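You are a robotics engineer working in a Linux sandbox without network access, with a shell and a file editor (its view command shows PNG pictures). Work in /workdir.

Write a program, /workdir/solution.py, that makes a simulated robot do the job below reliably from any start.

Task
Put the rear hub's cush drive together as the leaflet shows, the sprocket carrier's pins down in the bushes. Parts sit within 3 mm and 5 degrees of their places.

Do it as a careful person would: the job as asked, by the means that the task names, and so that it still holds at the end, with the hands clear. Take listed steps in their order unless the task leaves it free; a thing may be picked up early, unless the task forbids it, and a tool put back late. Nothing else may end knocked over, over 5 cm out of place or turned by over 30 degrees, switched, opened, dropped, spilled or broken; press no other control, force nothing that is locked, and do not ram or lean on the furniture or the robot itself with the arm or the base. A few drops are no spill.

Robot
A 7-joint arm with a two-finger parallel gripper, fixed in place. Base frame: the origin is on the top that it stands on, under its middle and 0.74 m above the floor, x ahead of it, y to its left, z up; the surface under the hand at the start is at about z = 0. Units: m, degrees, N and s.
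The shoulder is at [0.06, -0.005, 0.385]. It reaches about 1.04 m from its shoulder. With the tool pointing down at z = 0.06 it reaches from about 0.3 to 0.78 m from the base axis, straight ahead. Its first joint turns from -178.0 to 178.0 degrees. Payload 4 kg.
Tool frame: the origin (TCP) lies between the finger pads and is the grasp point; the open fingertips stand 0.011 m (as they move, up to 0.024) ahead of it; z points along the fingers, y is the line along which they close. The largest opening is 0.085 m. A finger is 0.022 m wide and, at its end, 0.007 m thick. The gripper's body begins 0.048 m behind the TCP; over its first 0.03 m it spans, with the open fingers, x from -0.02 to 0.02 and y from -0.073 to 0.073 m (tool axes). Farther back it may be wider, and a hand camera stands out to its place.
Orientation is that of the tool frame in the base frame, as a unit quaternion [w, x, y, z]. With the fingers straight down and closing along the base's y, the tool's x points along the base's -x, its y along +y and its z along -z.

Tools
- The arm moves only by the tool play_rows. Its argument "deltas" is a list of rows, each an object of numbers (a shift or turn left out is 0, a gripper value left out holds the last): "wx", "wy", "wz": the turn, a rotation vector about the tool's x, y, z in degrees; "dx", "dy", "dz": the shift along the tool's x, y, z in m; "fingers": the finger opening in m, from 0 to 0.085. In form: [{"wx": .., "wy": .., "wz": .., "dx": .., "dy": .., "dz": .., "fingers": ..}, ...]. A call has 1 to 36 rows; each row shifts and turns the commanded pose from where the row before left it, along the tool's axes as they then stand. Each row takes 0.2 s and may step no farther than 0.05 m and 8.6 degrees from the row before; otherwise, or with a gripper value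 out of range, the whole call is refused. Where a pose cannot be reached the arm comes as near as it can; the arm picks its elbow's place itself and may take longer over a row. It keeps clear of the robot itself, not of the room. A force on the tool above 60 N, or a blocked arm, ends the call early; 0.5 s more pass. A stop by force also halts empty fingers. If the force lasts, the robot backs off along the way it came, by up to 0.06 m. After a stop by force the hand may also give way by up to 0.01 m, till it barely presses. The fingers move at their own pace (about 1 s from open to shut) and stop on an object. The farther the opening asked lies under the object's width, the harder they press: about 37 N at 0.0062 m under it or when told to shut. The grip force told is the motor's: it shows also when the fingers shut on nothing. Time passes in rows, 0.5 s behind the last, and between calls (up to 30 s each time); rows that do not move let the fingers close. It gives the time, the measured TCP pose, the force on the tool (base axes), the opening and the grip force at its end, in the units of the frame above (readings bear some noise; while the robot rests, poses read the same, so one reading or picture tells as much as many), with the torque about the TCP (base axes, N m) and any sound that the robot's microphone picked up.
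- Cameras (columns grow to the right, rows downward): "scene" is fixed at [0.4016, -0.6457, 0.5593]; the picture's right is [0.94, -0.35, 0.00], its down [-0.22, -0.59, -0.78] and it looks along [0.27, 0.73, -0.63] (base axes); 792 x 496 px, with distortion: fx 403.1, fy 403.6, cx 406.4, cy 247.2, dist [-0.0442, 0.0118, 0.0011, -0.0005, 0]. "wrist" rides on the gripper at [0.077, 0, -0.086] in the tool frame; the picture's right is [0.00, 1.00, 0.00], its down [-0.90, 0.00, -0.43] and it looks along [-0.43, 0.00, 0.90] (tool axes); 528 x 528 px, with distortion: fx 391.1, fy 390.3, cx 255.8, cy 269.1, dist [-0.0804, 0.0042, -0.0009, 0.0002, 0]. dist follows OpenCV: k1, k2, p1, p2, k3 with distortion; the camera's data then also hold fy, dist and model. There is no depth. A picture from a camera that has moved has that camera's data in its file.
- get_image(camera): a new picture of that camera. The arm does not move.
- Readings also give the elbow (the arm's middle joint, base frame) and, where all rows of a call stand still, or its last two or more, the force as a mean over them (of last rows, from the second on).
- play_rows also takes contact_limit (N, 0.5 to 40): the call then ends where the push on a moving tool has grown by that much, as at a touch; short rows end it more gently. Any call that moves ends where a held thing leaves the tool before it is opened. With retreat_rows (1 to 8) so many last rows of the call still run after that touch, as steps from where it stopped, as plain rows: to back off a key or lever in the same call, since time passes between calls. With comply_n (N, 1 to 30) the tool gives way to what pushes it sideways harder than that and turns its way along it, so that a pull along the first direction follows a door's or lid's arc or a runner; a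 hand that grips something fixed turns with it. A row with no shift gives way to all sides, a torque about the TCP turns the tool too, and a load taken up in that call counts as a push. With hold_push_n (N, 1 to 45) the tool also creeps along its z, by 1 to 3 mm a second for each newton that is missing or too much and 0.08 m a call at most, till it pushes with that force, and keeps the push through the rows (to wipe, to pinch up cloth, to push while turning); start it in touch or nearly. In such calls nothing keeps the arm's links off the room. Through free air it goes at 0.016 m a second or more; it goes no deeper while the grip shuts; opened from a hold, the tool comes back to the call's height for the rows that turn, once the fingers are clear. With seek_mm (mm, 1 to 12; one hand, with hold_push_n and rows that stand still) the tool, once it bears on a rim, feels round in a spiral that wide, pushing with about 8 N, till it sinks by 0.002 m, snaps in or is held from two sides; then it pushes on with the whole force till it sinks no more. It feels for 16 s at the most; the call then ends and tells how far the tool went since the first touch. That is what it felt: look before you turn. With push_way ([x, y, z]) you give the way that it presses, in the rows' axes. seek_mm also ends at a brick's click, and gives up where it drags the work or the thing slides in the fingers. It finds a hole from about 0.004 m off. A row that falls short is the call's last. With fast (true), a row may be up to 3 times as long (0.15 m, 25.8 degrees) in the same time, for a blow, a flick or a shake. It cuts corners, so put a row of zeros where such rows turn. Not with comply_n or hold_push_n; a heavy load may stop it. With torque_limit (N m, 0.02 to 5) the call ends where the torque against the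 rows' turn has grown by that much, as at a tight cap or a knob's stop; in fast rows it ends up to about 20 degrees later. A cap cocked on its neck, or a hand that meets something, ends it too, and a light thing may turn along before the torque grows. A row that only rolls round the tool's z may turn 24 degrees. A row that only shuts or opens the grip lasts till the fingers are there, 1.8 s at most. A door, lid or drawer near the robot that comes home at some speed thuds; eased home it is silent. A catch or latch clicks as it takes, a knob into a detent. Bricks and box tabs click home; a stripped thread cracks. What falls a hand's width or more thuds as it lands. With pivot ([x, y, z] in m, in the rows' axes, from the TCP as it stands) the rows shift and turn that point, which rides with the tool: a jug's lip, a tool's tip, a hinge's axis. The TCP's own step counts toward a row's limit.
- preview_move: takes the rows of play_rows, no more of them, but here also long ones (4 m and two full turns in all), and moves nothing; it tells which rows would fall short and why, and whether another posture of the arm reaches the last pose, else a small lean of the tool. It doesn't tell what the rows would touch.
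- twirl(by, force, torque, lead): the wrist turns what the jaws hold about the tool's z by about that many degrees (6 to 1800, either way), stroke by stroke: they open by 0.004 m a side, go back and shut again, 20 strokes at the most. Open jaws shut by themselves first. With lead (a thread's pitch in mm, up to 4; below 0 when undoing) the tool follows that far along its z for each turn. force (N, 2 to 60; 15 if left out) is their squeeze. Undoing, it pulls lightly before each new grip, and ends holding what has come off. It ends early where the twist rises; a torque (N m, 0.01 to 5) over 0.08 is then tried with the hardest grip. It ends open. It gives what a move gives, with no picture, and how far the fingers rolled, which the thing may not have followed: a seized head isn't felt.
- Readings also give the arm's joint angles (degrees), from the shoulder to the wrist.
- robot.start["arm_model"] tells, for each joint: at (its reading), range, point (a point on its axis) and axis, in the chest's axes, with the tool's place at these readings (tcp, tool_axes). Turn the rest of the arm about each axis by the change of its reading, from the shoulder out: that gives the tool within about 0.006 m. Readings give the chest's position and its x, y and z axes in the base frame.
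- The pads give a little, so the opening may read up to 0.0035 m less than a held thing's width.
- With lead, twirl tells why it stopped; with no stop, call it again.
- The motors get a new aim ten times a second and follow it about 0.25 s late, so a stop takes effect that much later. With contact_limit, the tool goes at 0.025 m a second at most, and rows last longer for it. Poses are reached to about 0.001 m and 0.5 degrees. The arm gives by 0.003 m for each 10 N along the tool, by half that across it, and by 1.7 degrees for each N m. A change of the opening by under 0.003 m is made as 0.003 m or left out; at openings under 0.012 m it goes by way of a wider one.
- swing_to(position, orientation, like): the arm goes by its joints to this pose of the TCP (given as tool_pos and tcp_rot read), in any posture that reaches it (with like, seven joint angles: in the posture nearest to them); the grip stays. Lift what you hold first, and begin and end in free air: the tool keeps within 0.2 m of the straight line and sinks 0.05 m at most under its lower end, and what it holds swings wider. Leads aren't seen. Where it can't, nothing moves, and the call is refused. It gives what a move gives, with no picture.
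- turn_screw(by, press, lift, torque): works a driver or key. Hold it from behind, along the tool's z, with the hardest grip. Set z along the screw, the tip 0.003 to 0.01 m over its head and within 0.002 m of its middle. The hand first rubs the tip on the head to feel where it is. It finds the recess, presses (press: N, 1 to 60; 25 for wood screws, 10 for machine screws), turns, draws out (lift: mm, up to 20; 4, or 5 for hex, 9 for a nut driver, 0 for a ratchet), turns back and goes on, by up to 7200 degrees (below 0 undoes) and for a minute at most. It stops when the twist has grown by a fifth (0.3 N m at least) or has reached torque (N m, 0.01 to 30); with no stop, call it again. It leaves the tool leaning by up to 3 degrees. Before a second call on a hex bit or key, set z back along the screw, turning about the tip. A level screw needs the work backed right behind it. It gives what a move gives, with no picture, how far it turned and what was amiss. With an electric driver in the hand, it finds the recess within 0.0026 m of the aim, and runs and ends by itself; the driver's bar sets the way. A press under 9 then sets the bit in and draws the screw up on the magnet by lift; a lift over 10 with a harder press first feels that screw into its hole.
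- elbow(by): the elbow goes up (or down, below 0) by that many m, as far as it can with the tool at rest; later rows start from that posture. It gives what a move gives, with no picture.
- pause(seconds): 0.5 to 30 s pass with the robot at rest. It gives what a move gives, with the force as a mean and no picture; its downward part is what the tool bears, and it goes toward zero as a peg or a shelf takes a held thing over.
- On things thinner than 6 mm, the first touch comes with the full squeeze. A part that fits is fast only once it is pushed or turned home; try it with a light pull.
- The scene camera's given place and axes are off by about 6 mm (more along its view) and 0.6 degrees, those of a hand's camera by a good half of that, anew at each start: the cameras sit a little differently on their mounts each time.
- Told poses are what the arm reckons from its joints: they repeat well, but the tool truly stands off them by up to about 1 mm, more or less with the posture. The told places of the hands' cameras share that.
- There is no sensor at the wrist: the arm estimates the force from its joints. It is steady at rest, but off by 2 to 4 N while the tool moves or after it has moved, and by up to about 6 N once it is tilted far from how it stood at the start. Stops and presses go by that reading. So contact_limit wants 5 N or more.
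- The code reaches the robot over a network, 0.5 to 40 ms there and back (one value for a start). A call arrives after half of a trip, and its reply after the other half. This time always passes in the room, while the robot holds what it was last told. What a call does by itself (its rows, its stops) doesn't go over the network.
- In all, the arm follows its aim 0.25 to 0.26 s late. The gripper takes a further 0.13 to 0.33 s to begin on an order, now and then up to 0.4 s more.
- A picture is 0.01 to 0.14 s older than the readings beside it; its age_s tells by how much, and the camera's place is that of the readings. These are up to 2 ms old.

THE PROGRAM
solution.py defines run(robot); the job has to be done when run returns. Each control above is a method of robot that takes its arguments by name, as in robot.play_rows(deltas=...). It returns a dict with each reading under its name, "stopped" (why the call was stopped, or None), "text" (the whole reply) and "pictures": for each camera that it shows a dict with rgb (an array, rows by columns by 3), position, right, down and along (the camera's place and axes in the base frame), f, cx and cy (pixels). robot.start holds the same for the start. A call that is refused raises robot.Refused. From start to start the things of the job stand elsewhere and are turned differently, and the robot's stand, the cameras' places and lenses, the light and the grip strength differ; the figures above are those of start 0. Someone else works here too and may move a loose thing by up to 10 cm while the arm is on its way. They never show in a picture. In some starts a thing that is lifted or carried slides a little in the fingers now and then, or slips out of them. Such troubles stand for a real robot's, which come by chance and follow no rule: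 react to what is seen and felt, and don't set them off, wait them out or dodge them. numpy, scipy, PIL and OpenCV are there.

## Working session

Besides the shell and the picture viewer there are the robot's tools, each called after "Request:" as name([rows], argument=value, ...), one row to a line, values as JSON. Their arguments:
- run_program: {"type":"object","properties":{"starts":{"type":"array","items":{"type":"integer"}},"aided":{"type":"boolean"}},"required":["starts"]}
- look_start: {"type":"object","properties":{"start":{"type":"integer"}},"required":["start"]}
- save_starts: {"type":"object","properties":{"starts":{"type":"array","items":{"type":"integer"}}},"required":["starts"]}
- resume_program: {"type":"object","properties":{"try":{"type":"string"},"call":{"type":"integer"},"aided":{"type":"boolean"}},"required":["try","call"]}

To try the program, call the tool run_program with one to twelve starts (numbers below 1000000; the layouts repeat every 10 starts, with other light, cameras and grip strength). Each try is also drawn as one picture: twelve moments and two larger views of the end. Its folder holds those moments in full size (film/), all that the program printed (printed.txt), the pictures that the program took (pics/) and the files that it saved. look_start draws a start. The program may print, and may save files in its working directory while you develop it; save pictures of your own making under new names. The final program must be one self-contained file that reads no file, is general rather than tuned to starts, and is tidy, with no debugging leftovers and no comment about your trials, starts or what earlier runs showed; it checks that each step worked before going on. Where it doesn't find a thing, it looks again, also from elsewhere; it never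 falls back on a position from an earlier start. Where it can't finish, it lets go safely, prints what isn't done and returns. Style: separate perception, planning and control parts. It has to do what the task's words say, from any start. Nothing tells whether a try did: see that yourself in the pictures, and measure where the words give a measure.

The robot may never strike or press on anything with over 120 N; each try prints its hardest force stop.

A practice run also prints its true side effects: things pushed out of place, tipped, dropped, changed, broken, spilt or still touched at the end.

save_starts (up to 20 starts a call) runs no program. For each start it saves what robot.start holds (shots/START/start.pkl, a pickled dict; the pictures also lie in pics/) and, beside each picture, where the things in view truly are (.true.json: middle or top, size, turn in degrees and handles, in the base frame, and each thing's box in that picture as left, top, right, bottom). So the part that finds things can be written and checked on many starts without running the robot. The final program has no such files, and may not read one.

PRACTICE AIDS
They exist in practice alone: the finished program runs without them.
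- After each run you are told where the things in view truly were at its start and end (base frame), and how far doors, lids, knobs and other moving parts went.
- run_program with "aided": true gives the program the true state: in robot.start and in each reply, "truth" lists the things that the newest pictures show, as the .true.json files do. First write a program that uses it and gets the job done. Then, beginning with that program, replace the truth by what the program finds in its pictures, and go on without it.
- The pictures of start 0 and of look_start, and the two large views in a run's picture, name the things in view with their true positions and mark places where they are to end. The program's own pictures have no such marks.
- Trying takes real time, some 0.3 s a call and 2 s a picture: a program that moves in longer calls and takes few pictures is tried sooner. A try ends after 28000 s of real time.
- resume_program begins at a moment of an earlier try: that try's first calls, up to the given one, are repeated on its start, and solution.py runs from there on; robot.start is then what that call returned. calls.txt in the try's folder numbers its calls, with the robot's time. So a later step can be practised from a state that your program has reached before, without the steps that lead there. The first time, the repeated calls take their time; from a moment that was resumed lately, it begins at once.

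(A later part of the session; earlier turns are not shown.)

```bash
cd /workdir && ls -la . src dev runs && cat build.sh
```

```text
.:
total 92
drwxr-xr-x  8 agent agent  4096 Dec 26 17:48 .
drwxr-xr-x 22 root  root   4096 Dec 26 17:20 ..
-rwxr-xr-x  1 agent agent   252 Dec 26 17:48 build.sh
drwxr-xr-x  2 agent agent  4096 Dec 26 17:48 dev
drwxr-xr-x  2 agent agent  4096 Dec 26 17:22 pics
drwxr-xr-x  7 agent agent  4096 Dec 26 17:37 runs
drwxr-xr-x 32 agent agent  4096 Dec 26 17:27 shots
-rw-r--r--  1 agent agent 49469 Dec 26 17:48 solution.py
drwxr-xr-x  2 agent agent  4096 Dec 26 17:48 src
drwxr-xr-x  3 agent agent  4096 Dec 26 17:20 start0

dev:
total 56
drwxr-xr-x 2 agent agent  4096 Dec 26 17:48 .
drwxr-xr-x 8 agent agent  4096 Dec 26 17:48 ..
-rw-r--r-- 1 agent agent  2635 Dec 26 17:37 base.py
-rw-r--r-- 1 agent agent  3272 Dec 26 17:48 dbg.py
-rw-r--r-- 1 agent agent  5588 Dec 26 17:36 geom.py
-rw-r--r-- 1 agent agent 19724 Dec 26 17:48 layouts.json
-rw-r--r-- 1 agent agent  2615 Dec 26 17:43 meas.py
-rw-r--r-- 1 agent agent  1605 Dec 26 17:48 stub.py
-rw-r--r-- 1 agent agent  2124 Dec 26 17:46 tplan.py

runs:
total 28
drwxr-xr-x 7 agent agent 4096 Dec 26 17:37 .
drwxr-xr-x 8 agent agent 4096 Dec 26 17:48 ..
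drwxr-xr-x 3 agent agent 4096 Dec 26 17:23 002_start8
drwxr-xr-x 4 agent agent 4096 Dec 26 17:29 004_start2
drwxr-xr-x 4 agent agent 4096 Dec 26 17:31 005_start2
drwxr-xr-x 4 agent agent 4096 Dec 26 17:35 006_start12
drwxr-xr-x 4 agent agent 4096 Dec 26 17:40 007_start0

src:
total 60
drwxr-xr-x 2 agent agent  4096 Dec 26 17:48 .
drwxr-xr-x 8 agent agent  4096 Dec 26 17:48 ..
-rw-r--r-- 1 agent agent  6546 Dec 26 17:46 a_model.py
-rw-r--r-- 1 agent agent 17106 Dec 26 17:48 c_planning.py
-rw-r--r-- 1 agent agent 20934 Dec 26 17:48 d_control.py
#!/bin/bash
cd /workdir
python3 - "$@" <<'PY'
import sys,glob
parts=[open(f).read().strip('\n') for f in sorted(glob.glob('src/*.py'))+sys.argv[1:]]
open('solution.py','w').write('\n\n\n'.join(parts)+'\n')
PY
python3 -c "import solution" && echo built
```

```bash
cd /workdir && cat src/a_model.py && cat src/c_planning.py
```

```text
"""Assemble a rear hub's cush drive in the leaflet's order.

The brass tube goes into the hub's centre, five bushes into its pockets, the
sprocket carrier's pins into the bushes and the black spacer into the carrier.
Lengths are in metres and angles in degrees, in the robot's base frame.
"""
from dataclasses import dataclass, replace
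from functools import lru_cache
from itertools import product

import cv2
import numpy as np
from scipy.spatial.transform import Rotation


# =============================================================================
# The kit and the hand
# =============================================================================

@dataclass(frozen=True)
class Kind:
    """A kind of part. Its own frame has z along the axis, with 0 at mid-height."""
    name: str
    radius: float       # where it is gripped
    length: float
    bore: float         # radius
    grip_depth: float = 0.0


TUBE = Kind("brass distance tube", 0.013, 0.038, 0.009, 0.015)
BUSH = Kind("cush bush", 0.015, 0.030, 0.0063, 0.014)
SPACER = Kind("black axle spacer", 0.0155, 0.036, 0.009, 0.014)
CARRIER = Kind("sprocket carrier", 0.025, 0.050, 0.0164, 0.013)
HUB = Kind("rear wheel hub", 0.0713, 0.032, 0.0141)
SMALL_KINDS = (TUBE, BUSH, SPACER)

BOARD_SIZE = np.array([0.58, 0.29])
BOARD_TOP = 0.012
HUB_TOP = BOARD_TOP + HUB.length
HUB_FLANGE = 0.084          # radius
POCKET_CIRCLE = 0.047       # radius; the carrier's pins share it
POCKET_DEPTH = 0.020
PIN_LENGTH = 0.018
SPACER_DEPTH = 0.024        # of its seat in the carrier's boss
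SPROCKET_RADIUS = 0.079
SPROCKET_FACE = 0.007       # height in the carrier's frame
LEAFLET_WIDTH, LEAFLET_HEIGHT, LEAFLET_RUN, LEAFLET_DEPTH = 0.422, 0.265, 0.155, 0.2

STAND_PLATE = (np.array([-0.16, -0.135, 0.055]), np.array([0.135, 0.21, 0.1]))
FULL_OPENING = 0.085
PAD_HALF_WIDTH = 0.011
UP = np.array([0.0, 0.0, 1.0])


def unit(v):
    return v / np.maximum(np.linalg.norm(v, axis=-1, keepdims=True), 1e-12)


def turn(axes, angles):
    return Rotation.from_euler(axes, angles, degrees=True).as_matrix()


def wrap(angle, period=360.0):
    return (angle + period / 2) % period - period / 2


def spokes(count, phase=0.0):
    """Unit vectors spread evenly round the z axis."""
    a = np.radians(phase + np.arange(count) * 360.0 / count)
    return np.stack([np.cos(a), np.sin(a), np.zeros(count)], axis=1)


def frame_along(axis):
    """A frame whose z is this axis and whose y is level."""
    y = unit(np.cross(UP, axis)) if abs(axis[2]) < 0.99999 else np.array([0.0, 1.0, 0.0])
    return np.column_stack([np.cross(y, axis), y, axis])


@dataclass(eq=False)
class Body:
    """A part and its pose. On the hub and the carrier, x points at a pocket or a pin."""
    kind: Kind
    pos: np.ndarray
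    rot: np.ndarray

    @property
    def axis(self):
        return self.rot[:, 2]

    @property
    def tilt(self):
        return np.degrees(np.arccos(min(abs(self.axis[2]), 1.0)))

    @property
    def yaw(self):
        return np.degrees(np.arctan2(self.rot[1, 0], self.rot[0, 0]))

    def to_world(self, points):
        return np.asarray(points) @ self.rot.T + self.pos

    def out_of(self, origin, axes):
        """This body, given in a frame, as seen from outside that frame."""
        return Body(self.kind, origin + axes @ self.pos, axes @ self.rot)

    def into(self, origin, axes):
        return Body(self.kind, (self.pos - origin) @ axes, axes.T @ self.rot)

    def drums(self):
        """Coaxial cylinders (radius, low end, high end) that enclose the body."""
        half = self.kind.length / 2
        if self.kind is CARRIER:
            return [(CARRIER.radius, 0.0, half), (SPROCKET_RADIUS, PIN_LENGTH - half, SPROCKET_FACE + 0.002),
                    (POCKET_CIRCLE + 0.008, -half, 0.0)]
        if self.kind is HUB:
            return [(HUB.radius, -half, half), (HUB_FLANGE, -half, 0.008 - half)]
        return [(self.kind.radius, -half, half)]

    def outline_points(self):
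        return self.to_world(np.vstack([radius * spokes(int(8 + 300 * radius)) + z * UP
                                        for radius, low, high in self.drums() for z in (low, high)]))

    def distance(self, points):
        offset = points - self.pos
        along = offset @ self.axis
        across = np.sqrt(np.maximum(np.einsum("...i,...i", offset, offset) - along ** 2, 0.0))
        return np.min([corner_distance(across - radius, np.abs(along - (low + high) / 2) - (high - low) / 2)
                       for radius, low, high in self.drums()], axis=0)


def corner_distance(*gaps):
    """Signed distance from a solid, given the signed gaps to its faces along square axes."""
    outside = np.sqrt(sum(np.maximum(gap, 0.0) ** 2 for gap in gaps))
    return outside + np.minimum(np.max(gaps, axis=0), 0.0)


@dataclass(eq=False)
class Footprint:
    """Where the board (its middle) or the leaflet (the middle of its foot) stands."""
    xy: np.ndarray
    yaw: float      # of the board's length, or of the way that the leaflet leans

    def local(self, points):
        return (points - np.append(self.xy, 0.0)) @ turn("z", self.yaw)

    def to_world(self, points):
        return np.asarray(points) @ turn("z", self.yaw).T + np.append(self.xy, 0.0)


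def fingertip_reach(opening):
    """How far the fingertips stand ahead of the TCP."""
    return float(np.interp(opening, [0.03, 0.05, 0.07, FULL_OPENING], [0.0238, 0.0211, 0.0162, 0.011]))


def finger_boxes(opening):
    """Boxes (x range, y range, z range) round both fingers, from the tips back, in the tool frame."""
    inner, tip = opening / 2, fingertip_reach(opening)
    finger = [((-PAD_HALF_WIDTH, PAD_HALF_WIDTH), (inner, inner + 0.008), (tip - 0.02, tip)),
              ((-PAD_HALF_WIDTH, PAD_HALF_WIDTH), (inner, inner + 0.014), (tip - 0.04, tip - 0.02)),
              ((-0.014, 0.014), (inner, inner + 0.028), (tip - 0.062, tip - 0.04)),
              ((-0.02, 0.02), (0.0, 0.066 + 0.2 * inner), (-0.1, tip - 0.062))]
    return [(x, (side * y[0], side * y[1]), z) for x, y, z in finger for side in (1, -1)]


HAND_BOXES = [((-0.038, 0.038), (-0.038, 0.038), (-0.14, -0.07)),       # gripper body
              ((-0.058, -0.03), (-0.02, 0.02), (-0.14, -0.095)),        # its connector
              ((0.04, 0.1), (-0.014, 0.014), (-0.114, -0.08)),          # hand camera
              ((0.03, 0.08), (-0.048, 0.048), (-0.18, -0.14)),          # vision module
              ((-0.045, 0.045), (-0.045, 0.045), (-0.35, -0.14))]       # wrist
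CAMERA_IN_TOOL = np.array([0.077, 0.0, -0.086])
# =============================================================================
# Planning
#
# A tool pose is [x, y, z, heading, roll, lean]; arrays may hold many of them.
# The heading is that of the tool's -x and a positive lean points the fingers
# that way. Headings lie within one turn below the arm's azimuth, which keeps
# moves between them away from the last joint's end stop.
# =============================================================================

FINGERS_DOWN = np.diag([-1.0, 1.0, -1.0])
SHOULDER = np.array([0.06, 0.0, 0.385])
UPPER_ARM, FOREARM, WRIST_TO_TCP = 0.4208, 0.3143, 0.3095
TRANSIT_MARGIN = 0.012
TRANSIT_FLOOR = 0.06        # clears a small part that stands where none is known
STANDOFF = 0.06


def tool_axes(poses):
    angles = np.asarray(poses)[..., 3:] * [1, 1, -1]
    return turn("ZXY", angles) @ FINGERS_DOWN


def azimuth(points):
    """Direction from the shoulder, continuous all round the arm's front and sides."""
    return np.degrees(np.arctan2(points[..., 1] - SHOULDER[1], points[..., 0] - SHOULDER[0]))


def as_poses(positions, axes, near=None):
    angles = Rotation.from_matrix(axes @ FINGERS_DOWN).as_euler("ZXY", degrees=True) * [1, 1, -1]
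    middle = azimuth(positions - WRIST_TO_TCP * axes[..., 2]) - 180 if near is None else near
    angles[..., 0] = middle + wrap(angles[..., 0] - middle)
    return np.concatenate([np.broadcast_to(positions, angles.shape), angles], axis=-1)


def shifted(poses, by):
    moved = np.array(poses, float)
    moved[..., :3] += by
    return moved


def backed_off(poses, by):
    return shifted(poses, -by * tool_axes(poses)[..., 2])


def steps_between(way, stride, twist):
    """Poses along the straight legs of a way, no farther apart than a stride and a twist."""
    poses = [np.asarray(way[0], float)[None]]
    for a, b in zip(way, way[1:]):
        count = np.ceil(max(np.linalg.norm(b[:3] - a[:3]) / stride,
                            np.hypot(abs(b[3] - a[3]) + abs(b[5] - a[5]) / 2, np.linalg.norm(b[4:] - a[4:])) / twist))
        poses.append(np.linspace(a, b, int(count) + 1)[1:])
    return np.vstack(poses)


def strain(poses, slack=0.0):
    """How awkward poses are for the arm with its elbow up; infinite where they are out of reach."""
    axes = tool_axes(poses)
    tool_y, tool_z = axes[..., 1], axes[..., 2]
    wrist = poses[..., :3] - WRIST_TO_TCP * tool_z
    span = np.linalg.norm(wrist - SHOULDER, axis=-1)
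    out = unit(wrist - SHOULDER)
    sideways = unit(np.cross(UP, out))
    cosine = np.clip((span ** 2 + FOREARM ** 2 - UPPER_ARM ** 2) / (2 * span * FOREARM), -1, 1)[..., None]
    forearm = cosine * out + np.sqrt(1 - cosine ** 2) * np.cross(sideways, out)
    hinge = np.cross(forearm, tool_z)
    bend = np.degrees(np.arccos(np.clip(np.sum(forearm * tool_z, -1), -1, 1)))
    inward_bend = np.degrees(np.arcsin(np.clip(np.sum(hinge * sideways, -1), -1, 1)))
    hinge = hinge + 0.4 * sideways
    twist = np.degrees(np.arctan2(np.sum(np.cross(tool_y, hinge) * tool_z, -1), np.sum(tool_y * hinge, -1)))
    rough = poses[..., 3] - azimuth(wrist)
    last_joint = np.abs(180 + rough + wrap(twist - rough))
    cost = (np.maximum(span - 0.69, 0) / 0.03 + np.maximum(0.28 - span, 0) / 0.03 + np.maximum(bend - 95, 0) / 15
            + np.maximum(last_joint - 110, 0) / 30 + np.maximum(15 - inward_bend, 0) / 25)
    within = ((span < 0.728 + 0.004 * slack) & (span > 0.252 - 0.006 * slack) & (bend < 112 + 4 * slack)
              & (last_joint < 155 + 40 * slack) & (inward_bend > -25 - 15 * slack))
    return np.where(within, cost, np.inf)


@lru_cache(maxsize=None)
def hand_points(opening_mm):
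    """Points on the hand's skin and the extra room that each needs for its spacing."""
    points, padding = [], []
    for index, box in enumerate(finger_boxes(opening_mm / 1000) + HAND_BOXES):
        spacing, pad = (0.006, 0.0) if index < 2 else (0.01, 0.001) if index < 6 else (0.022, 0.006)
        grid = np.array(list(product(*[np.linspace(a, b, int(np.ceil(abs(b - a) / spacing)) + 1) for a, b in box])))
        skin = np.any([np.isclose(grid[:, i], end) for i in range(3) for end in box[i]], axis=0)
        points.append(grid[skin])
        padding.append(np.full(skin.sum(), pad))
    return np.vstack(points), np.concatenate(padding)


def hand_at(poses, opening, held=None):
    """The points of the hand, and of what it holds, at each pose, with their padding."""
    points, padding = hand_points(round(opening * 1000))
    if held:
        outline = held.outline_points()
        points, padding = np.vstack([points, outline]), np.append(padding, np.full(len(outline), 0.002))
    return points @ np.swapaxes(tool_axes(poses), 1, 2) + poses[:, None, :3], padding


@dataclass(eq=False)
class Seat:
    """Where a part is to end, and the height at which it begins to go in."""
    target: Body
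    mouth: float


def seats_of(hub):
    """The seats, in the leaflet's order."""
    def seat(kind, xy, foot, mouth):
        return Seat(Body(kind, np.append(xy, foot + kind.length / 2), turn("z", hub.yaw)), mouth)

    floor = HUB_TOP - POCKET_DEPTH
    bush_top = floor + BUSH.length
    boss_top = bush_top - PIN_LENGTH + CARRIER.length
    return [seat(TUBE, hub.pos[:2], floor, HUB_TOP),
            *[seat(BUSH, p[:2], floor, HUB_TOP) for p in hub.to_world(POCKET_CIRCLE * spokes(5))],
            seat(CARRIER, hub.pos[:2], bush_top - PIN_LENGTH, bush_top),
            seat(SPACER, hub.pos[:2], boss_top - SPACER_DEPTH, boss_top)]


class Scene:
    """What is known to stand on the bench."""

    def __init__(self):
        self.hub = self.board = self.leaflet = None
        self.loose = []
        self.filled = set()     # indices into the seats

    @property
    def seats(self):
        return seats_of(self.hub)

    def fitted(self):
        return [seat.target for index, seat in enumerate(self.seats) if index in self.filled] if self.hub else []

    def bodies(self, without=None):
        return [body for body in [self.hub, *self.fitted(), *self.loose] if body is not None and body is not without]

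    def distance(self, points, without=None, berth=0.0):
        """Distance of points from the nearest obstacle; parts count as wider by the berth."""
        low, high = STAND_PLATE
        gaps = [points[..., 2], corner_distance(*np.moveaxis(np.abs(points - (low + high) / 2) - (high - low) / 2, -1, 0))]
        if self.board:
            x, y, z = np.moveaxis(self.board.local(points), -1, 0)
            gaps.append(corner_distance(np.abs(x) - BOARD_SIZE[0] / 2, np.abs(y) - BOARD_SIZE[1] / 2, z - BOARD_TOP))
        if self.leaflet:
            x, y, z = np.moveaxis(self.leaflet.local(points), -1, 0)
            face = (z * LEAFLET_RUN - x * LEAFLET_HEIGHT) / np.hypot(LEAFLET_RUN, LEAFLET_HEIGHT)
            gaps.append(np.max([face, np.abs(y) - LEAFLET_WIDTH / 2, z - LEAFLET_HEIGHT], axis=0) - 0.002)
            gaps.append(LEAFLET_DEPTH - x)
        else:
            gaps.append(points[..., 2] - LEAFLET_HEIGHT)
        gap = np.min(gaps, axis=0)
        low_down = points[..., 2] < 0.16
        for body in self.bodies(without):
            gap[low_down] = np.minimum(gap[low_down], body.distance(points[low_down]) - berth)
        return gap

    def clearance(self, poses, opening, held=None, without=None, berth=0.0):
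        """The least room round the hand, and round what it holds, at each pose."""
        poses, room = np.atleast_2d(poses), []
        for some in np.array_split(poses, len(poses) // 100 + 1):
            points, padding = hand_at(some, opening, held)
            room.append((self.distance(points, without, berth) - padding).min(axis=1))
        return np.concatenate(room)


def plan_route(scene, start, goal, opening, held=None):
    """The lowest clear way between two poses, as a list of poses, or None."""
    margin = min(TRANSIT_MARGIN, scene.clearance([start, goal], opening, held).min() - 0.002)
    ends = np.array([start, goal])
    ends[:, 2] += np.maximum(TRANSIT_FLOOR - hand_at(ends, opening, held)[0][..., 2].min(axis=1), 0.0)
    for rise in (None, 0.0, 0.02, 0.04, 0.07, 0.11, 0.16, 0.24):
        a, b = ends.copy()
        if rise is not None:
            a[2] = b[2] = max(a[2], b[2]) + rise
        middle = (a + b) / 2
        middle[:2] = SHOULDER[:2] + 0.48 * unit(middle[:2] - SHOULDER[:2])
        for via in ([], [np.append(b[:3], a[3:])], [np.append(a[:3], b[3:])],
                    [np.append(middle[:3], a[3:]), np.append(middle[:3], b[3:])]):
            way = [start, a, *via, b, goal]
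            poses = steps_between(way, 0.015, 6)
            if np.isfinite(strain(poses[1:], slack=1)).all() and scene.clearance(poses, opening, held).min() >= margin:
                return way
    return None


def effort(poses, start):
    """A small cost for turning the hand away from how it stands."""
    return np.linalg.norm(poses[..., 3:] - start[3:], axis=-1) / 300


def best_first(costs, count=8):
    return [index for index in np.argsort(costs)[:count] if np.isfinite(costs[index])]


def plan_views(scene, target, distance, start, opening, heading=None, slant=10.0):
    """Poses, best first, from which the hand camera sees a point above the fingers.

    The slant is the wanted angle between the line of sight and the vertical.
    """
    sight = unit(np.array([-0.3, 0.0, 0.95]))
    axes = tool_axes(np.array([[0, 0, 0, h, 0, lean] for h in range(0, 360, 15) for lean in range(-48, 25, 8)], float))
    cameras = target - distance * axes @ sight
    poses = as_poses(cameras - axes @ CAMERA_IN_TOOL, axes)
    cost = strain(poses) + np.abs(np.degrees(np.arccos(-(axes @ sight)[:, 2])) - slant) / 15
    cost += effort(poses, start) if heading is None else np.abs(wrap(poses[:, 3] - heading)) / 25
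    keep = np.isfinite(cost)
    poses, cameras, cost = poses[keep], cameras[keep], cost[keep]
    if not len(poses):
        return []
    lines = np.linspace(target + 0.05 * unit(cameras - target), cameras, 12)
    cost[(scene.clearance(poses, opening) < 0.02) | (scene.distance(lines).min(axis=0) < 0)] = np.inf
    return [poses[index] for index in best_first(cost)]


@dataclass(eq=False)
class Grasp:
    pose: np.ndarray
    width: float        # of the part between the pads
    opening: float      # of the jaws on the way in
    held: Body          # the part in the tool frame, its z towards the end that is to be the top

    def following(self, before, after):
        """The same grasp on a part whose measured pose has changed a little."""
        axis = after.axis * np.sign(after.axis @ before.axis)
        swing = Rotation.align_vectors([axis], [before.axis])[0].as_matrix()
        position = after.pos + swing @ (self.pose[:3] - before.pos)
        return replace(self, pose=as_poses(position, swing @ tool_axes(self.pose), near=self.pose[3]))


def side_grips(part, ends, spins, lean, height, beyond=0.0):
    """Grips across a part that aim at a height on its axis and reach a little beyond it.

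    Each is the part's frame, the tool's axes and the fingertips' place in that frame, and the width.
    """
    for end, spin in product(ends, spins):
        frame = part.rot if part.kind is CARRIER else frame_along(end * part.axis)
        axes = turn("ZY", [spin, -lean]) @ FINGERS_DOWN
        yield frame, axes, height * UP + beyond * axes[:, 2], 2 * part.kind.radius


def end_grips(part):
    """Grips on a lying part's two faces."""
    for end, spin, beyond in product((1, -1), range(0, 360, 15), (0.007, 0.003, -0.002)):
        axes = turn("ZX", [spin, 90])
        yield frame_along(end * part.axis), axes, beyond * axes[:, 2], part.kind.length


def grips_for(part, purpose):
    """Grips to 'fit' a part in its seat, to 'stand' it on end or to 'shift' it as it lies; each with a cost."""
    up = 1 if part.axis[2] >= 0 else -1
    if purpose == "fit":
        for lean in range(-32, 33, 8):
            depth = part.kind.grip_depth - 0.007 * abs(np.sin(np.radians(lean)))
            for grip in side_grips(part, [up], range(0, 360, 15), lean, part.kind.length / 2 - depth):
                yield *grip, abs(lean) / 12
        return
    spins = [side + roll for side in (0, 180) for roll in (-18, -12, -6, 0, 6, 12, 18)]
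    leans = (-64, -58, -52, -46, 26, 32, 38, 44) if purpose == "stand" else range(-90, 91, 15)
    places = {(-0.003, 0.002): 0.0, (-0.004, -0.001): 0.3, (-0.005, -0.004): 0.9, (0.001, 0.002): 0.3}
    for lean, (height, beyond) in product(leans, places):
        cost = places[height, beyond]
        if purpose == "stand":
            lowest = height - beyond * np.cos(np.radians(lean)) - PAD_HALF_WIDTH * abs(np.sin(np.radians(lean)))
            if lowest < 0.003 - part.kind.length / 2:
                continue
            cost += abs(lean - 38) / 20 if lean > 0 else 0.8 + abs(lean + 52) / 15
        for grip in side_grips(part, (1, -1), spins if part.tilt > 45 else range(0, 360, 15), lean, height, beyond):
            yield *grip, cost
    if purpose == "shift" and part.tilt > 45:
        for grip in end_grips(part):
            yield *grip, 0.5


def plan_grasps(scene, part, purpose, start):
    """Clear grasps within reach, best first."""
    frames, local, tips, widths, cost = map(np.array, zip(*grips_for(part, purpose)))
    axes = frames @ local
    tcps = tips - np.array([fingertip_reach(width) for width in widths])[:, None] * local[..., 2]
    downward = np.flatnonzero((axes[:, 2, 2] < -0.4) & (np.abs(axes[:, 2, 1]) < 0.45))
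    if not len(downward):
        return []
    poses = as_poses(part.pos + np.einsum("nij,nj->ni", frames, tcps)[downward], axes[downward])
    cost = (cost[downward] + strain(poses) + 0.3 * strain(backed_off(poses, STANDOFF), slack=1)
            + np.abs(poses[:, 4]) / 10 + effort(poses, start))
    ranked = []
    for i in best_first(cost, 400):
        k = downward[i]
        if len(ranked) >= 8 and cost[i] > sorted(entry[0] for entry in ranked)[7]:
            break
        for extra, penalty in ((0.016, 0.0), (0.008, 1.0)):
            opening = widths[k] + extra
            closing = shifted(poses[i], (fingertip_reach(widths[k]) - fingertip_reach(opening)) * axes[k, :, 2])
            way = [closing] + [backed_off(poses[i], by) for by in (0.012, 0.03, STANDOFF)] + [shifted(poses[i], 0.03 * UP)]
            room = scene.clearance(way, opening, without=part).min()
            if room > 0.0012:
                held = Body(part.kind, -tcps[k] @ local[k], local[k].T)
                ranked.append((cost[i] + penalty + max(0.005 - room, 0) / 0.002, Grasp(poses[i], widths[k], opening, held)))
                break
    return [grasp for _, grasp in sorted(ranked, key=lambda entry: entry[0])[:8]]


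def pose_to_hold(held, target, near=None):
    """The tool pose that brings a held part to a target pose."""
    axes = target.rot @ held.rot.T
    return as_poses(target.pos - axes @ held.pos, axes, near)


def plan_hovers(scene, held, seat, start, width, height):
    """Poses, best first, that hold a part upright with its foot at a height over its seat's mouth."""
    kind = held.kind
    spins = seat.target.yaw + np.arange(0, 360, 72 if kind is CARRIER else 15)
    centre = np.append(seat.target.pos[:2], seat.mouth + height + kind.length / 2)
    poses = np.array([pose_to_hold(held, Body(kind, centre, turn("z", spin))) for spin in spins])
    entered = shifted(poses, -(height + 0.008) * UP)
    room = scene.clearance(entered, width + 0.01)
    cost = strain(poses) + effort(poses, start) + np.where(room > 0.001, np.maximum(0.004 - room, 0) / 0.002, np.inf)
    return [poses[index] for index in best_first(cost)]


def plan_set_downs(scene, held, rot, start, width):
    """Poses, best first, that rest a held part, turned from rot about the vertical, on a free spot of the board."""
    grid = np.array(list(product(*[np.arange(0.035 - side / 2, side / 2 - 0.03, 0.02) for side in BOARD_SIZE], [0.0])))
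    spots = scene.board.to_world(grid)
    outline = Body(held.kind, np.zeros(3), rot).outline_points()
    spots[:, 2] = BOARD_TOP - outline[:, 2].min()
    girth = np.linalg.norm(outline[:, :2], axis=1).max()
    to_edge = (BOARD_SIZE / 2 - np.abs(grid[:, :2])).min(axis=1)
    room = np.min([to_edge, *[body.distance(spots) for body in scene.bodies()]], axis=0) - girth
    reach = np.linalg.norm(spots[:, :2] - SHOULDER[:2], axis=1)
    cost = (np.where(room > 0.015, np.maximum(0.05 - room, 0) / 0.015, np.inf) + np.maximum(np.abs(reach - 0.52) - 0.1, 0) / 0.03
            + np.linalg.norm(spots[:, :2] - start[:2], axis=1) / 0.3)
    chosen = best_first(cost, 25)
    if not chosen:
        return []
    poses = np.array([pose_to_hold(held, Body(held.kind, spots[index], turn("z", spin) @ rot))
                      for index in chosen for spin in range(0, 360, 20)])
    cost = np.repeat(cost[chosen], 18) + strain(poses) + effort(poses, start)
    chosen = best_first(cost, 150)
    if not chosen:
        return []
    poses, cost = poses[chosen], cost[chosen]
    cost[scene.clearance(poses, width + 0.016, berth=0.012) < 0.001] = np.inf
    return [poses[index] for index in best_first(cost)]
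```

```bash
cd /workdir && cat src/d_control.py
```

```text
# =============================================================================
# Control
# =============================================================================

class Setback(Exception):
    """A step did not work out; the job looks again and retries."""


class Arm:
    """Moves the tool along ways of poses and keeps track of the commanded pose."""

    STILL = {"dx": 0.0}

    def __init__(self, robot):
        self.robot = robot
        self.reading = robot.start
        position, axes = self.frame
        self.aim = as_poses(position, axes, near=azimuth(position) + self.reading["joint angles"][6] - 180)
        self.mount = np.zeros(6)    # error of the hand camera's told place

    @property
    def frame(self):
        w, x, y, z = self.reading["tcp_rot"]
        return np.array(self.reading["tool_pos"], float), Rotation.from_quat([x, y, z, w]).as_matrix()

    @property
    def pose(self):
        return as_poses(*self.frame, near=self.aim[3])

    @property
    def opening(self):
        return self.reading["width"]

    @staticmethod
    def rows(poses):
        axes = tool_axes(poses)
        shifts = np.einsum("nij,ni->nj", axes[:-1], np.diff(poses[:, :3], axis=0))
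        turns = Rotation.from_matrix(np.swapaxes(axes[:-1], 1, 2) @ axes[1:]).as_rotvec(degrees=True)
        return [dict(zip(("dx", "dy", "dz", "wx", "wy", "wz"), map(float, row))) for row in np.hstack([shifts, turns])]

    def can_follow(self, way):
        poses = steps_between([self.aim, *way], 0.5, 25)
        if len(poses) < 2:
            return True
        try:
            return "fall short" not in self.robot.preview_move(deltas=self.rows(poses[:37]))["text"]
        except self.robot.Refused:
            return False

    def follow(self, way, stride=0.04, opening=None):
        """Move through free air, easing at each corner. Raises a Setback short of the end."""
        poses = [self.aim]
        for pose in way:
            leg = steps_between([poses[-1], pose], stride, 7.5)[1:]
            if len(leg):
                poses += [(poses[-1] + leg[0]) / 2, *leg[:-1], (leg[-1] + (leg[-2] if len(leg) > 1 else leg[-1])) / 2, pose, pose]
        poses = np.array(poses + [poses[-1]])
        for first in range(0, len(poses) - 1, 36):
            part = poses[first:first + 37]
            rows = self.rows(part)
            if opening is not None:
                rows[0]["fingers"] = float(opening)
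            self.reading = self.robot.play_rows(deltas=rows)
            self.aim = part[-1].copy()
            miss = self.pose - self.aim
            if self.reading["stopped"] or np.linalg.norm(miss[:3]) > 0.005 or np.abs(miss[3:]).max() > 2.5:
                self.aim = self.pose
                raise Setback(f"the arm stopped short ({self.reading['stopped'] or 'out of reach'})")
            self.aim += 0.3 * miss

    def feel(self, goal, force=8.0):
        """Move slowly and straight to a pose. Tells whether something stopped the tool first."""
        start = self.aim
        length = np.linalg.norm(goal[:3] - start[:3])
        poses = np.linspace(start, goal, min(int(length / 0.003) + 2, 37))
        self.reading = self.robot.play_rows(deltas=self.rows(poses), contact_limit=force)
        share = (self.frame[0] - start[:3]) @ unit(goal[:3] - start[:3]) / max(length, 1e-6)
        stopped = bool(self.reading["stopped"]) or (1 - share) * length > 0.004
        self.aim = start + np.clip(share, 0, 1) * (goal - start) if stopped else goal.copy()
        return stopped

    def press_down(self, force, seek_mm=None):
        """Bear down with a force, feeling round for a hole if asked to, and take the force off again."""
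        options = {"seek_mm": seek_mm} if seek_mm else {}
        down = (-UP @ tool_axes(self.aim)).tolist()
        self.reading = self.robot.play_rows(deltas=[self.STILL] * 8, hold_push_n=force, push_way=down, **options)
        reached = self.pose
        for _ in range(12):
            if self.reading["wrist_force"][2] < 4:
                break
            back = (0.0003 * self.reading["wrist_force"][2] * UP) @ tool_axes(self.aim)
            self.reading = self.robot.play_rows(deltas=[dict(zip(("dx", "dy", "dz"), map(float, back)))])
        self.aim = self.pose
        return reached

    def set_jaws(self, opening):
        self.reading = self.robot.play_rows(deltas=[{"fingers": float(np.clip(opening, 0.0, FULL_OPENING))}])

    def wait(self, seconds):
        self.reading = self.robot.pause(seconds=seconds)

    def raise_elbow(self):
        try:
            self.reading = self.robot.elbow(by=0.3)
        except self.robot.Refused:
            pass

    def look(self):
        data = self.robot.get_image(camera="wrist")["pictures"]["wrist"]
        return Picture(data, self.mount, hand=(*self.frame, self.opening))


class Job:
    """The steps of the assembly, each checked before the next."""

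    ATTEMPTS = 8
    HOVER = 0.012

    def __init__(self, robot):
        self.robot = robot
        self.arm = Arm(robot)
        self.scene = Scene()
        self.grasp = None

    # --- moving -------------------------------------------------------------

    def travel(self, goals, opening=None, onward=lambda index: []):
        """Go to the first goal that has a clear way, also for the moves onward from it. Tells which."""
        held = self.grasp.held if self.grasp else None
        for second_try in (False, True):
            for index, goal in enumerate(goals):
                jaws = opening(index) if callable(opening) else opening
                way = plan_route(self.scene, self.arm.aim, goal, max(self.arm.opening, jaws or 0.0), held)
                if way is not None and self.arm.can_follow(way[1:] + onward(index)):
                    self.arm.follow(way[1:], stride=0.025 if held else 0.04, opening=jaws)
                    return index
            if goals and not second_try:
                self.arm.raise_elbow()
        raise Setback("no clear way to the next pose")

    def rise(self, by):
        """Go straight up, drawing in towards the shoulder where the arm is at its full stretch."""
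        goal = shifted(self.arm.aim, by * UP)
        if not np.isfinite(strain(goal, slack=1)):
            goal = backed_off(shifted(self.arm.aim, by / 2 * UP), by / 2)
        self.arm.follow([goal], stride=0.012)

    def view(self, target, distance, **options):
        """A picture of a point, taken with the jaws out of the way."""
        self.travel(plan_views(self.scene, np.asarray(target), distance, self.arm.aim, FULL_OPENING, **options), FULL_OPENING)
        return self.arm.look()

    # --- finding things -----------------------------------------------------

    def hub_candidates(self):
        """Things that look like the hub: first in the start pictures, then from along an arc."""
        hand = (*self.arm.frame, self.arm.opening)
        for camera, data in self.robot.start["pictures"].items():
            yield from find_hubs(Picture(data, self.arm.mount, hand) if camera == "wrist" else Picture(data))
        first = azimuth(self.arm.aim)
        for swing in (0, 40, -40, 80, -80, 120, -120):
            try:
                yield from find_hubs(self.view(SHOULDER * [1, 1, 0] + 0.42 * spokes(1, first + swing)[0], 0.55))
            except Setback:
                continue

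    def find_bench(self):
        """Find the hub, the board under it and the leaflet, from high up."""
        self.arm.follow([shifted(self.arm.aim, max(0.35 - self.arm.aim[2], 0.0) * UP)])
        for guess in self.hub_candidates():
            pictures = []
            for heading in (-100, -260, -180):
                try:
                    pictures.append(self.view(guess.pos, 0.55, heading=azimuth(guess.pos) + heading, slant=0))
                except Setback:
                    continue
                hubs = [hub for hub in find_hubs(pictures[-1]) if np.linalg.norm(hub.pos - guess.pos) < 0.06]
                if not hubs:
                    break
                if len(pictures) > 1:
                    board, leaflet = find_board(pictures, hubs[0]), find_leaflet(pictures, hubs[0])
                    if board and leaflet:
                        self.scene.hub, self.scene.board, self.scene.leaflet = hubs[0], board, leaflet
                        return pictures
        raise Setback("the hub, its board and the leaflet were not found")

    def calibrate_camera(self):
        """Look at the hub from all round to learn how the hand camera truly sits."""
        pictures, centre = [], self.scene.hub.pos
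        for heading, distance in ((-290, 0.24), (-215, 0.2), (-140, 0.24), (-65, 0.2), (-180, 0.3), (-100, 0.3), (-260, 0.3)):
            try:
                pictures.append(self.view(centre, distance, heading=azimuth(centre) + heading, slant=17))
            except Setback:
                continue
            result = calibrate(pictures, self.scene.hub) if len(pictures) >= 4 else None
            if result:
                self.arm.mount[:], self.scene.hub = result
                return
        raise Setback("the hand camera could not be calibrated on the hub")

    def observe(self, picture=None):
        """Bring the list of loose parts up to date from a picture."""
        picture = picture or self.arm.look()
        self.scene.loose = update_parts(picture, self.scene.loose, self.scene.hub, self.scene.fitted(),
                                        self.scene.board, self.scene.leaflet)
        return picture

    def missing(self):
        """The kinds of which fewer parts are known than there are empty seats."""
        wanted = [seat.target.kind for index, seat in enumerate(self.scene.seats) if index not in self.scene.filled]
        known = [part.kind for part in self.scene.loose]
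        return {kind for kind in wanted if known.count(kind) < wanted.count(kind)}

    def search(self, done, near=None):
        """Look over the board and the bench round it until done() holds: from above, then closer and wider."""
        board = self.scene.board
        first = [(spot, 0.4, 5) for spot in board.to_world([[x, 0, 0] for x in (-0.22, 0.0, 0.22)])]
        wider = [(spot, 0.3, 20) for spot in board.to_world(
            [[x, y, 0] for x in (-0.42, -0.21, 0.0, 0.21, 0.42) for y in (-0.3, -0.13, 0.13)])]
        wider += [(spot, 0.3, 20) for spot in board.to_world([[x, 0.3, 0] for x in (-0.42, -0.21, 0.0, 0.21, 0.42)])]
        for views in ([] if near is None else [(near * [1, 1, 0], 0.32, 5)], first, wider):
            while views and not done():
                views.sort(key=lambda view: np.linalg.norm(view[0][:2] - self.arm.aim[:2]))
                spot, distance, slant = views.pop(0)
                try:
                    self.observe(self.view(spot, distance, slant=slant))
                except Setback:
                    continue
        return done()

    def nearest(self, part, within):
        """The known loose part that is this one seen anew."""
        alike = [other for other in self.scene.loose
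                 if other.kind is part.kind and np.linalg.norm(other.pos - part.pos) < within]
        return min(alike, key=lambda other: np.linalg.norm(other.pos - part.pos), default=None)

    # --- handling -----------------------------------------------------------

    def pick(self, part, purpose):
        """Grasp a part and lift it, looking at it again on the way and just before the jaws shut."""
        for _ in range(3):
            grasps = plan_grasps(self.scene, part, purpose, self.arm.aim)
            grasp = grasps[self.travel([backed_off(g.pose, STANDOFF) for g in grasps], lambda i: grasps[i].opening,
                                       lambda i: [grasps[i].pose, shifted(grasps[i].pose, 0.03 * UP)])]
            self.observe()
            planned, part = part, self.nearest(part, 0.02)
            if part is None:
                raise Setback(f"the {planned.kind.name} is not where it was seen")
            if abs(part.axis @ planned.axis) < np.cos(np.radians(25)):
                raise Setback(f"the {part.kind.name} does not lie as it was seen")
            grasp = grasp.following(planned, part)
            way = steps_between([self.arm.aim, grasp.pose], 0.01, 5)
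            if np.linalg.norm(part.pos - planned.pos) < 0.008 and self.scene.clearance(way, grasp.opening, without=part).min() > 0.001:
                break
        else:
            raise Setback(f"no clear grasp on the {part.kind.name}")

        self.arm.follow([backed_off(grasp.pose, 0.04)], stride=0.012)
        if self.arm.feel(grasp.pose):
            self.arm.follow([backed_off(self.arm.aim, 0.03)], stride=0.012)
            raise Setback(f"the hand met something on its way to the {part.kind.name}")
        seen = measure_at_rest(part, self.arm.look(), self.scene.bodies(without=part))
        if seen is None:
            self.arm.follow([backed_off(self.arm.aim, 0.03)], stride=0.012)
            raise Setback(f"the {part.kind.name} is not between the fingers")
        grasp = grasp.following(part, seen)
        if np.linalg.norm(grasp.pose[:2] - self.arm.frame[0][:2]) > 0.0015:
            self.arm.feel(grasp.pose)
        self.arm.set_jaws(0.0)
        if abs(self.arm.opening - grasp.width) > 0.003:
            self.arm.set_jaws(grasp.opening)
            raise Setback(f"the jaws did not shut on the {part.kind.name}")
        self.scene.loose.remove(part)
        self.grasp = grasp
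        self.rise(0.05)

    def check_hold(self):
        """A picture of the held part, after measuring in it how the part sits in the hand."""
        if self.arm.opening < self.grasp.width - 0.004:
            raise Setback(f"the {self.grasp.held.kind.name} slipped out of the fingers")
        picture = self.arm.look()
        self.grasp.held = measure_in_hand(self.grasp.held, picture) or self.grasp.held
        return picture

    def let_go(self):
        self.arm.set_jaws(self.grasp.width + 0.012)
        self.grasp = None
        self.rise(0.06)

    def set_down(self, upright):
        """Rest the held part on a free spot of the board, on end or lying as it is."""
        def attitude():
            return np.eye(3) if upright else self.grasp.held.out_of(*self.arm.frame).rot

        poses = plan_set_downs(self.scene, self.grasp.held, attitude(), self.arm.aim, self.grasp.width)
        pose = poses[self.travel([shifted(pose, 0.025 * UP) for pose in poses], onward=lambda i: [poses[i]])]
        target = self.grasp.held.out_of(pose[:3], tool_axes(pose))
        self.check_hold()
        pose = pose_to_hold(self.grasp.held, target, near=pose[3])
        self.arm.follow([shifted(pose, 0.012 * UP)], stride=0.012)
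        self.arm.feel(shifted(pose, -0.004 * UP), force=6)
        self.scene.loose.append(self.grasp.held.out_of(*self.arm.frame))
        self.let_go()

    def line_up(self, index):
        """Bring the held part just over its seat, measuring both in the same picture."""
        kind = self.grasp.held.kind
        for _ in range(4):
            picture = self.check_hold()
            now = self.grasp.held.out_of(*self.arm.frame)
            if kind in (TUBE, BUSH):
                self.scene.hub = measure_at_rest(self.scene.hub, picture, [now, *self.scene.fitted()]) or self.scene.hub
            seat = self.scene.seats[index]
            centre = seat.target.pos[:2]
            if kind is SPACER:
                carrier = measure_at_rest(self.scene.seats[index - 1].target, picture, [now])
                centre = carrier.pos[:2] if carrier else centre
            spin = now.yaw + (wrap(seat.target.yaw - now.yaw, 72) if kind is CARRIER else 0.0)
            target = Body(kind, np.append(centre, seat.mouth + 0.005 + kind.length / 2), turn("z", spin))
            pose = pose_to_hold(self.grasp.held, target, near=self.arm.aim[3])
            settled = np.linalg.norm(now.pos[:2] - centre) < 0.003 and now.tilt < 3
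            self.arm.follow([pose if settled else shifted(pose, (self.HOVER - 0.005) * UP)], stride=0.006)
            if settled:
                return seat
        raise Setback(f"the {kind.name} could not be lined up with its seat")

    def insert(self, index):
        """Lower the held part into its seat as far as the fingers allow, and let go of it."""
        kind, seat = self.grasp.held.kind, self.scene.seats[index]
        hovers = plan_hovers(self.scene, self.grasp.held, seat, self.arm.aim, self.grasp.width, self.HOVER)
        self.travel(hovers, onward=lambda i: [shifted(hovers[i], -0.03 * UP)])

        def depth():
            return seat.mouth - (self.grasp.held.out_of(*self.arm.frame).pos[2] - kind.length / 2)

        for attempt in range(4):
            seat = self.line_up(index)
            full = seat.mouth - (seat.target.pos[2] - kind.length / 2)
            way = np.linspace(self.arm.aim, shifted(self.arm.aim, -(full + 0.008) * UP), 40)
            free = np.cumprod(self.scene.clearance(way, self.grasp.width + 0.006) > 0.0015).sum()
            self.arm.feel(way[max(free, 1) - 1])
            if depth() < 0.005 and attempt > 0:
                self.arm.press_down(10, seek_mm=4)
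            if self.arm.opening < self.grasp.width - 0.004:
                raise Setback(f"the {kind.name} slipped out of the fingers")
            if depth() >= (full - 0.004 if kind is CARRIER else 0.005):
                return self.let_go()
            self.arm.follow([shifted(self.arm.aim, (depth() + self.HOVER) * UP)], stride=0.006)
        raise Setback(f"the {kind.name} did not go into its seat")

    def is_seated(self, index):
        """Check in pictures that a seat holds its part, right down."""
        seat = self.scene.seats[index]
        others = [other.target for k, other in enumerate(self.scene.seats) if k in self.scene.filled and k != index]
        for swing in (None, 0, 90, -90):
            try:
                picture = self.arm.look() if swing is None else self.view(
                    seat.target.pos, 0.19, heading=self.arm.aim[3] + swing, slant=25)
            except Setback:
                continue
            if sits_at(seat.target, picture, others):
                return True
        return False

    # --- the job ------------------------------------------------------------

    def choose(self, kind):
        """The next part of a kind, and what to do with it."""
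        if not self.search(lambda: any(part.kind is kind for part in self.scene.loose)):
            raise Setback(f"no {kind.name} was found")
        parts = sorted((part for part in self.scene.loose if part.kind is kind),
                       key=lambda part: (part.tilt > 30, np.linalg.norm(part.pos - self.scene.hub.pos)))
        for part, purpose in [(part, "fit" if part.tilt < 30 else "stand") for part in parts] + [(part, "shift") for part in parts]:
            if plan_grasps(self.scene, part, purpose, self.arm.aim):
                return part, purpose
        raise Setback(f"no {kind.name} can be grasped")

    def recover(self, near):
        """Get the hand free and clear, and see where things are now."""
        if self.grasp and self.arm.opening > self.grasp.width - 0.004:
            self.set_down(upright=True)
        elif self.grasp:
            self.grasp = None
            self.arm.wait(3)
        self.rise(0.04)
        self.observe(self.view(near * [1, 1, 0], 0.3, slant=5))
        self.search(lambda: not self.missing())

    def fill(self, index):
        kind, setbacks = self.scene.seats[index].target.kind, 0
        for _ in range(2 * self.ATTEMPTS):
            try:
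                part, purpose = self.choose(kind)
                self.pick(part, purpose)
                if purpose != "fit":
                    self.set_down(upright=purpose == "stand")
                    continue
                self.insert(index)
                if not self.is_seated(index):
                    raise Setback(f"the {kind.name} is not down in its seat")
                self.scene.filled.add(index)
                return
            except Setback as setback:
                print(f"Looking again: {setback}.")
                setbacks += 1
                if setbacks == self.ATTEMPTS:
                    break
                self.recover(self.arm.frame[0])
        raise Setback(f"the {kind.name} could not be fitted")

    def assemble(self):
        self.find_bench()
        self.calibrate_camera()
        self.search(lambda: not self.missing())
        for index in range(len(self.scene.seats)):
            self.fill(index)

    def withdraw(self):
        """Put down whatever is held and lift the hand clear."""
        if self.grasp:
            self.set_down(upright=True)
        self.rise(max(0.25 - self.arm.aim[2], 0.0))


def run(robot):
    job = Job(robot)
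    try:
        job.assemble()
        print("The cush drive is together.")
    except Setback as setback:
        print(f"Not done: {setback}.")
    job.withdraw()
```

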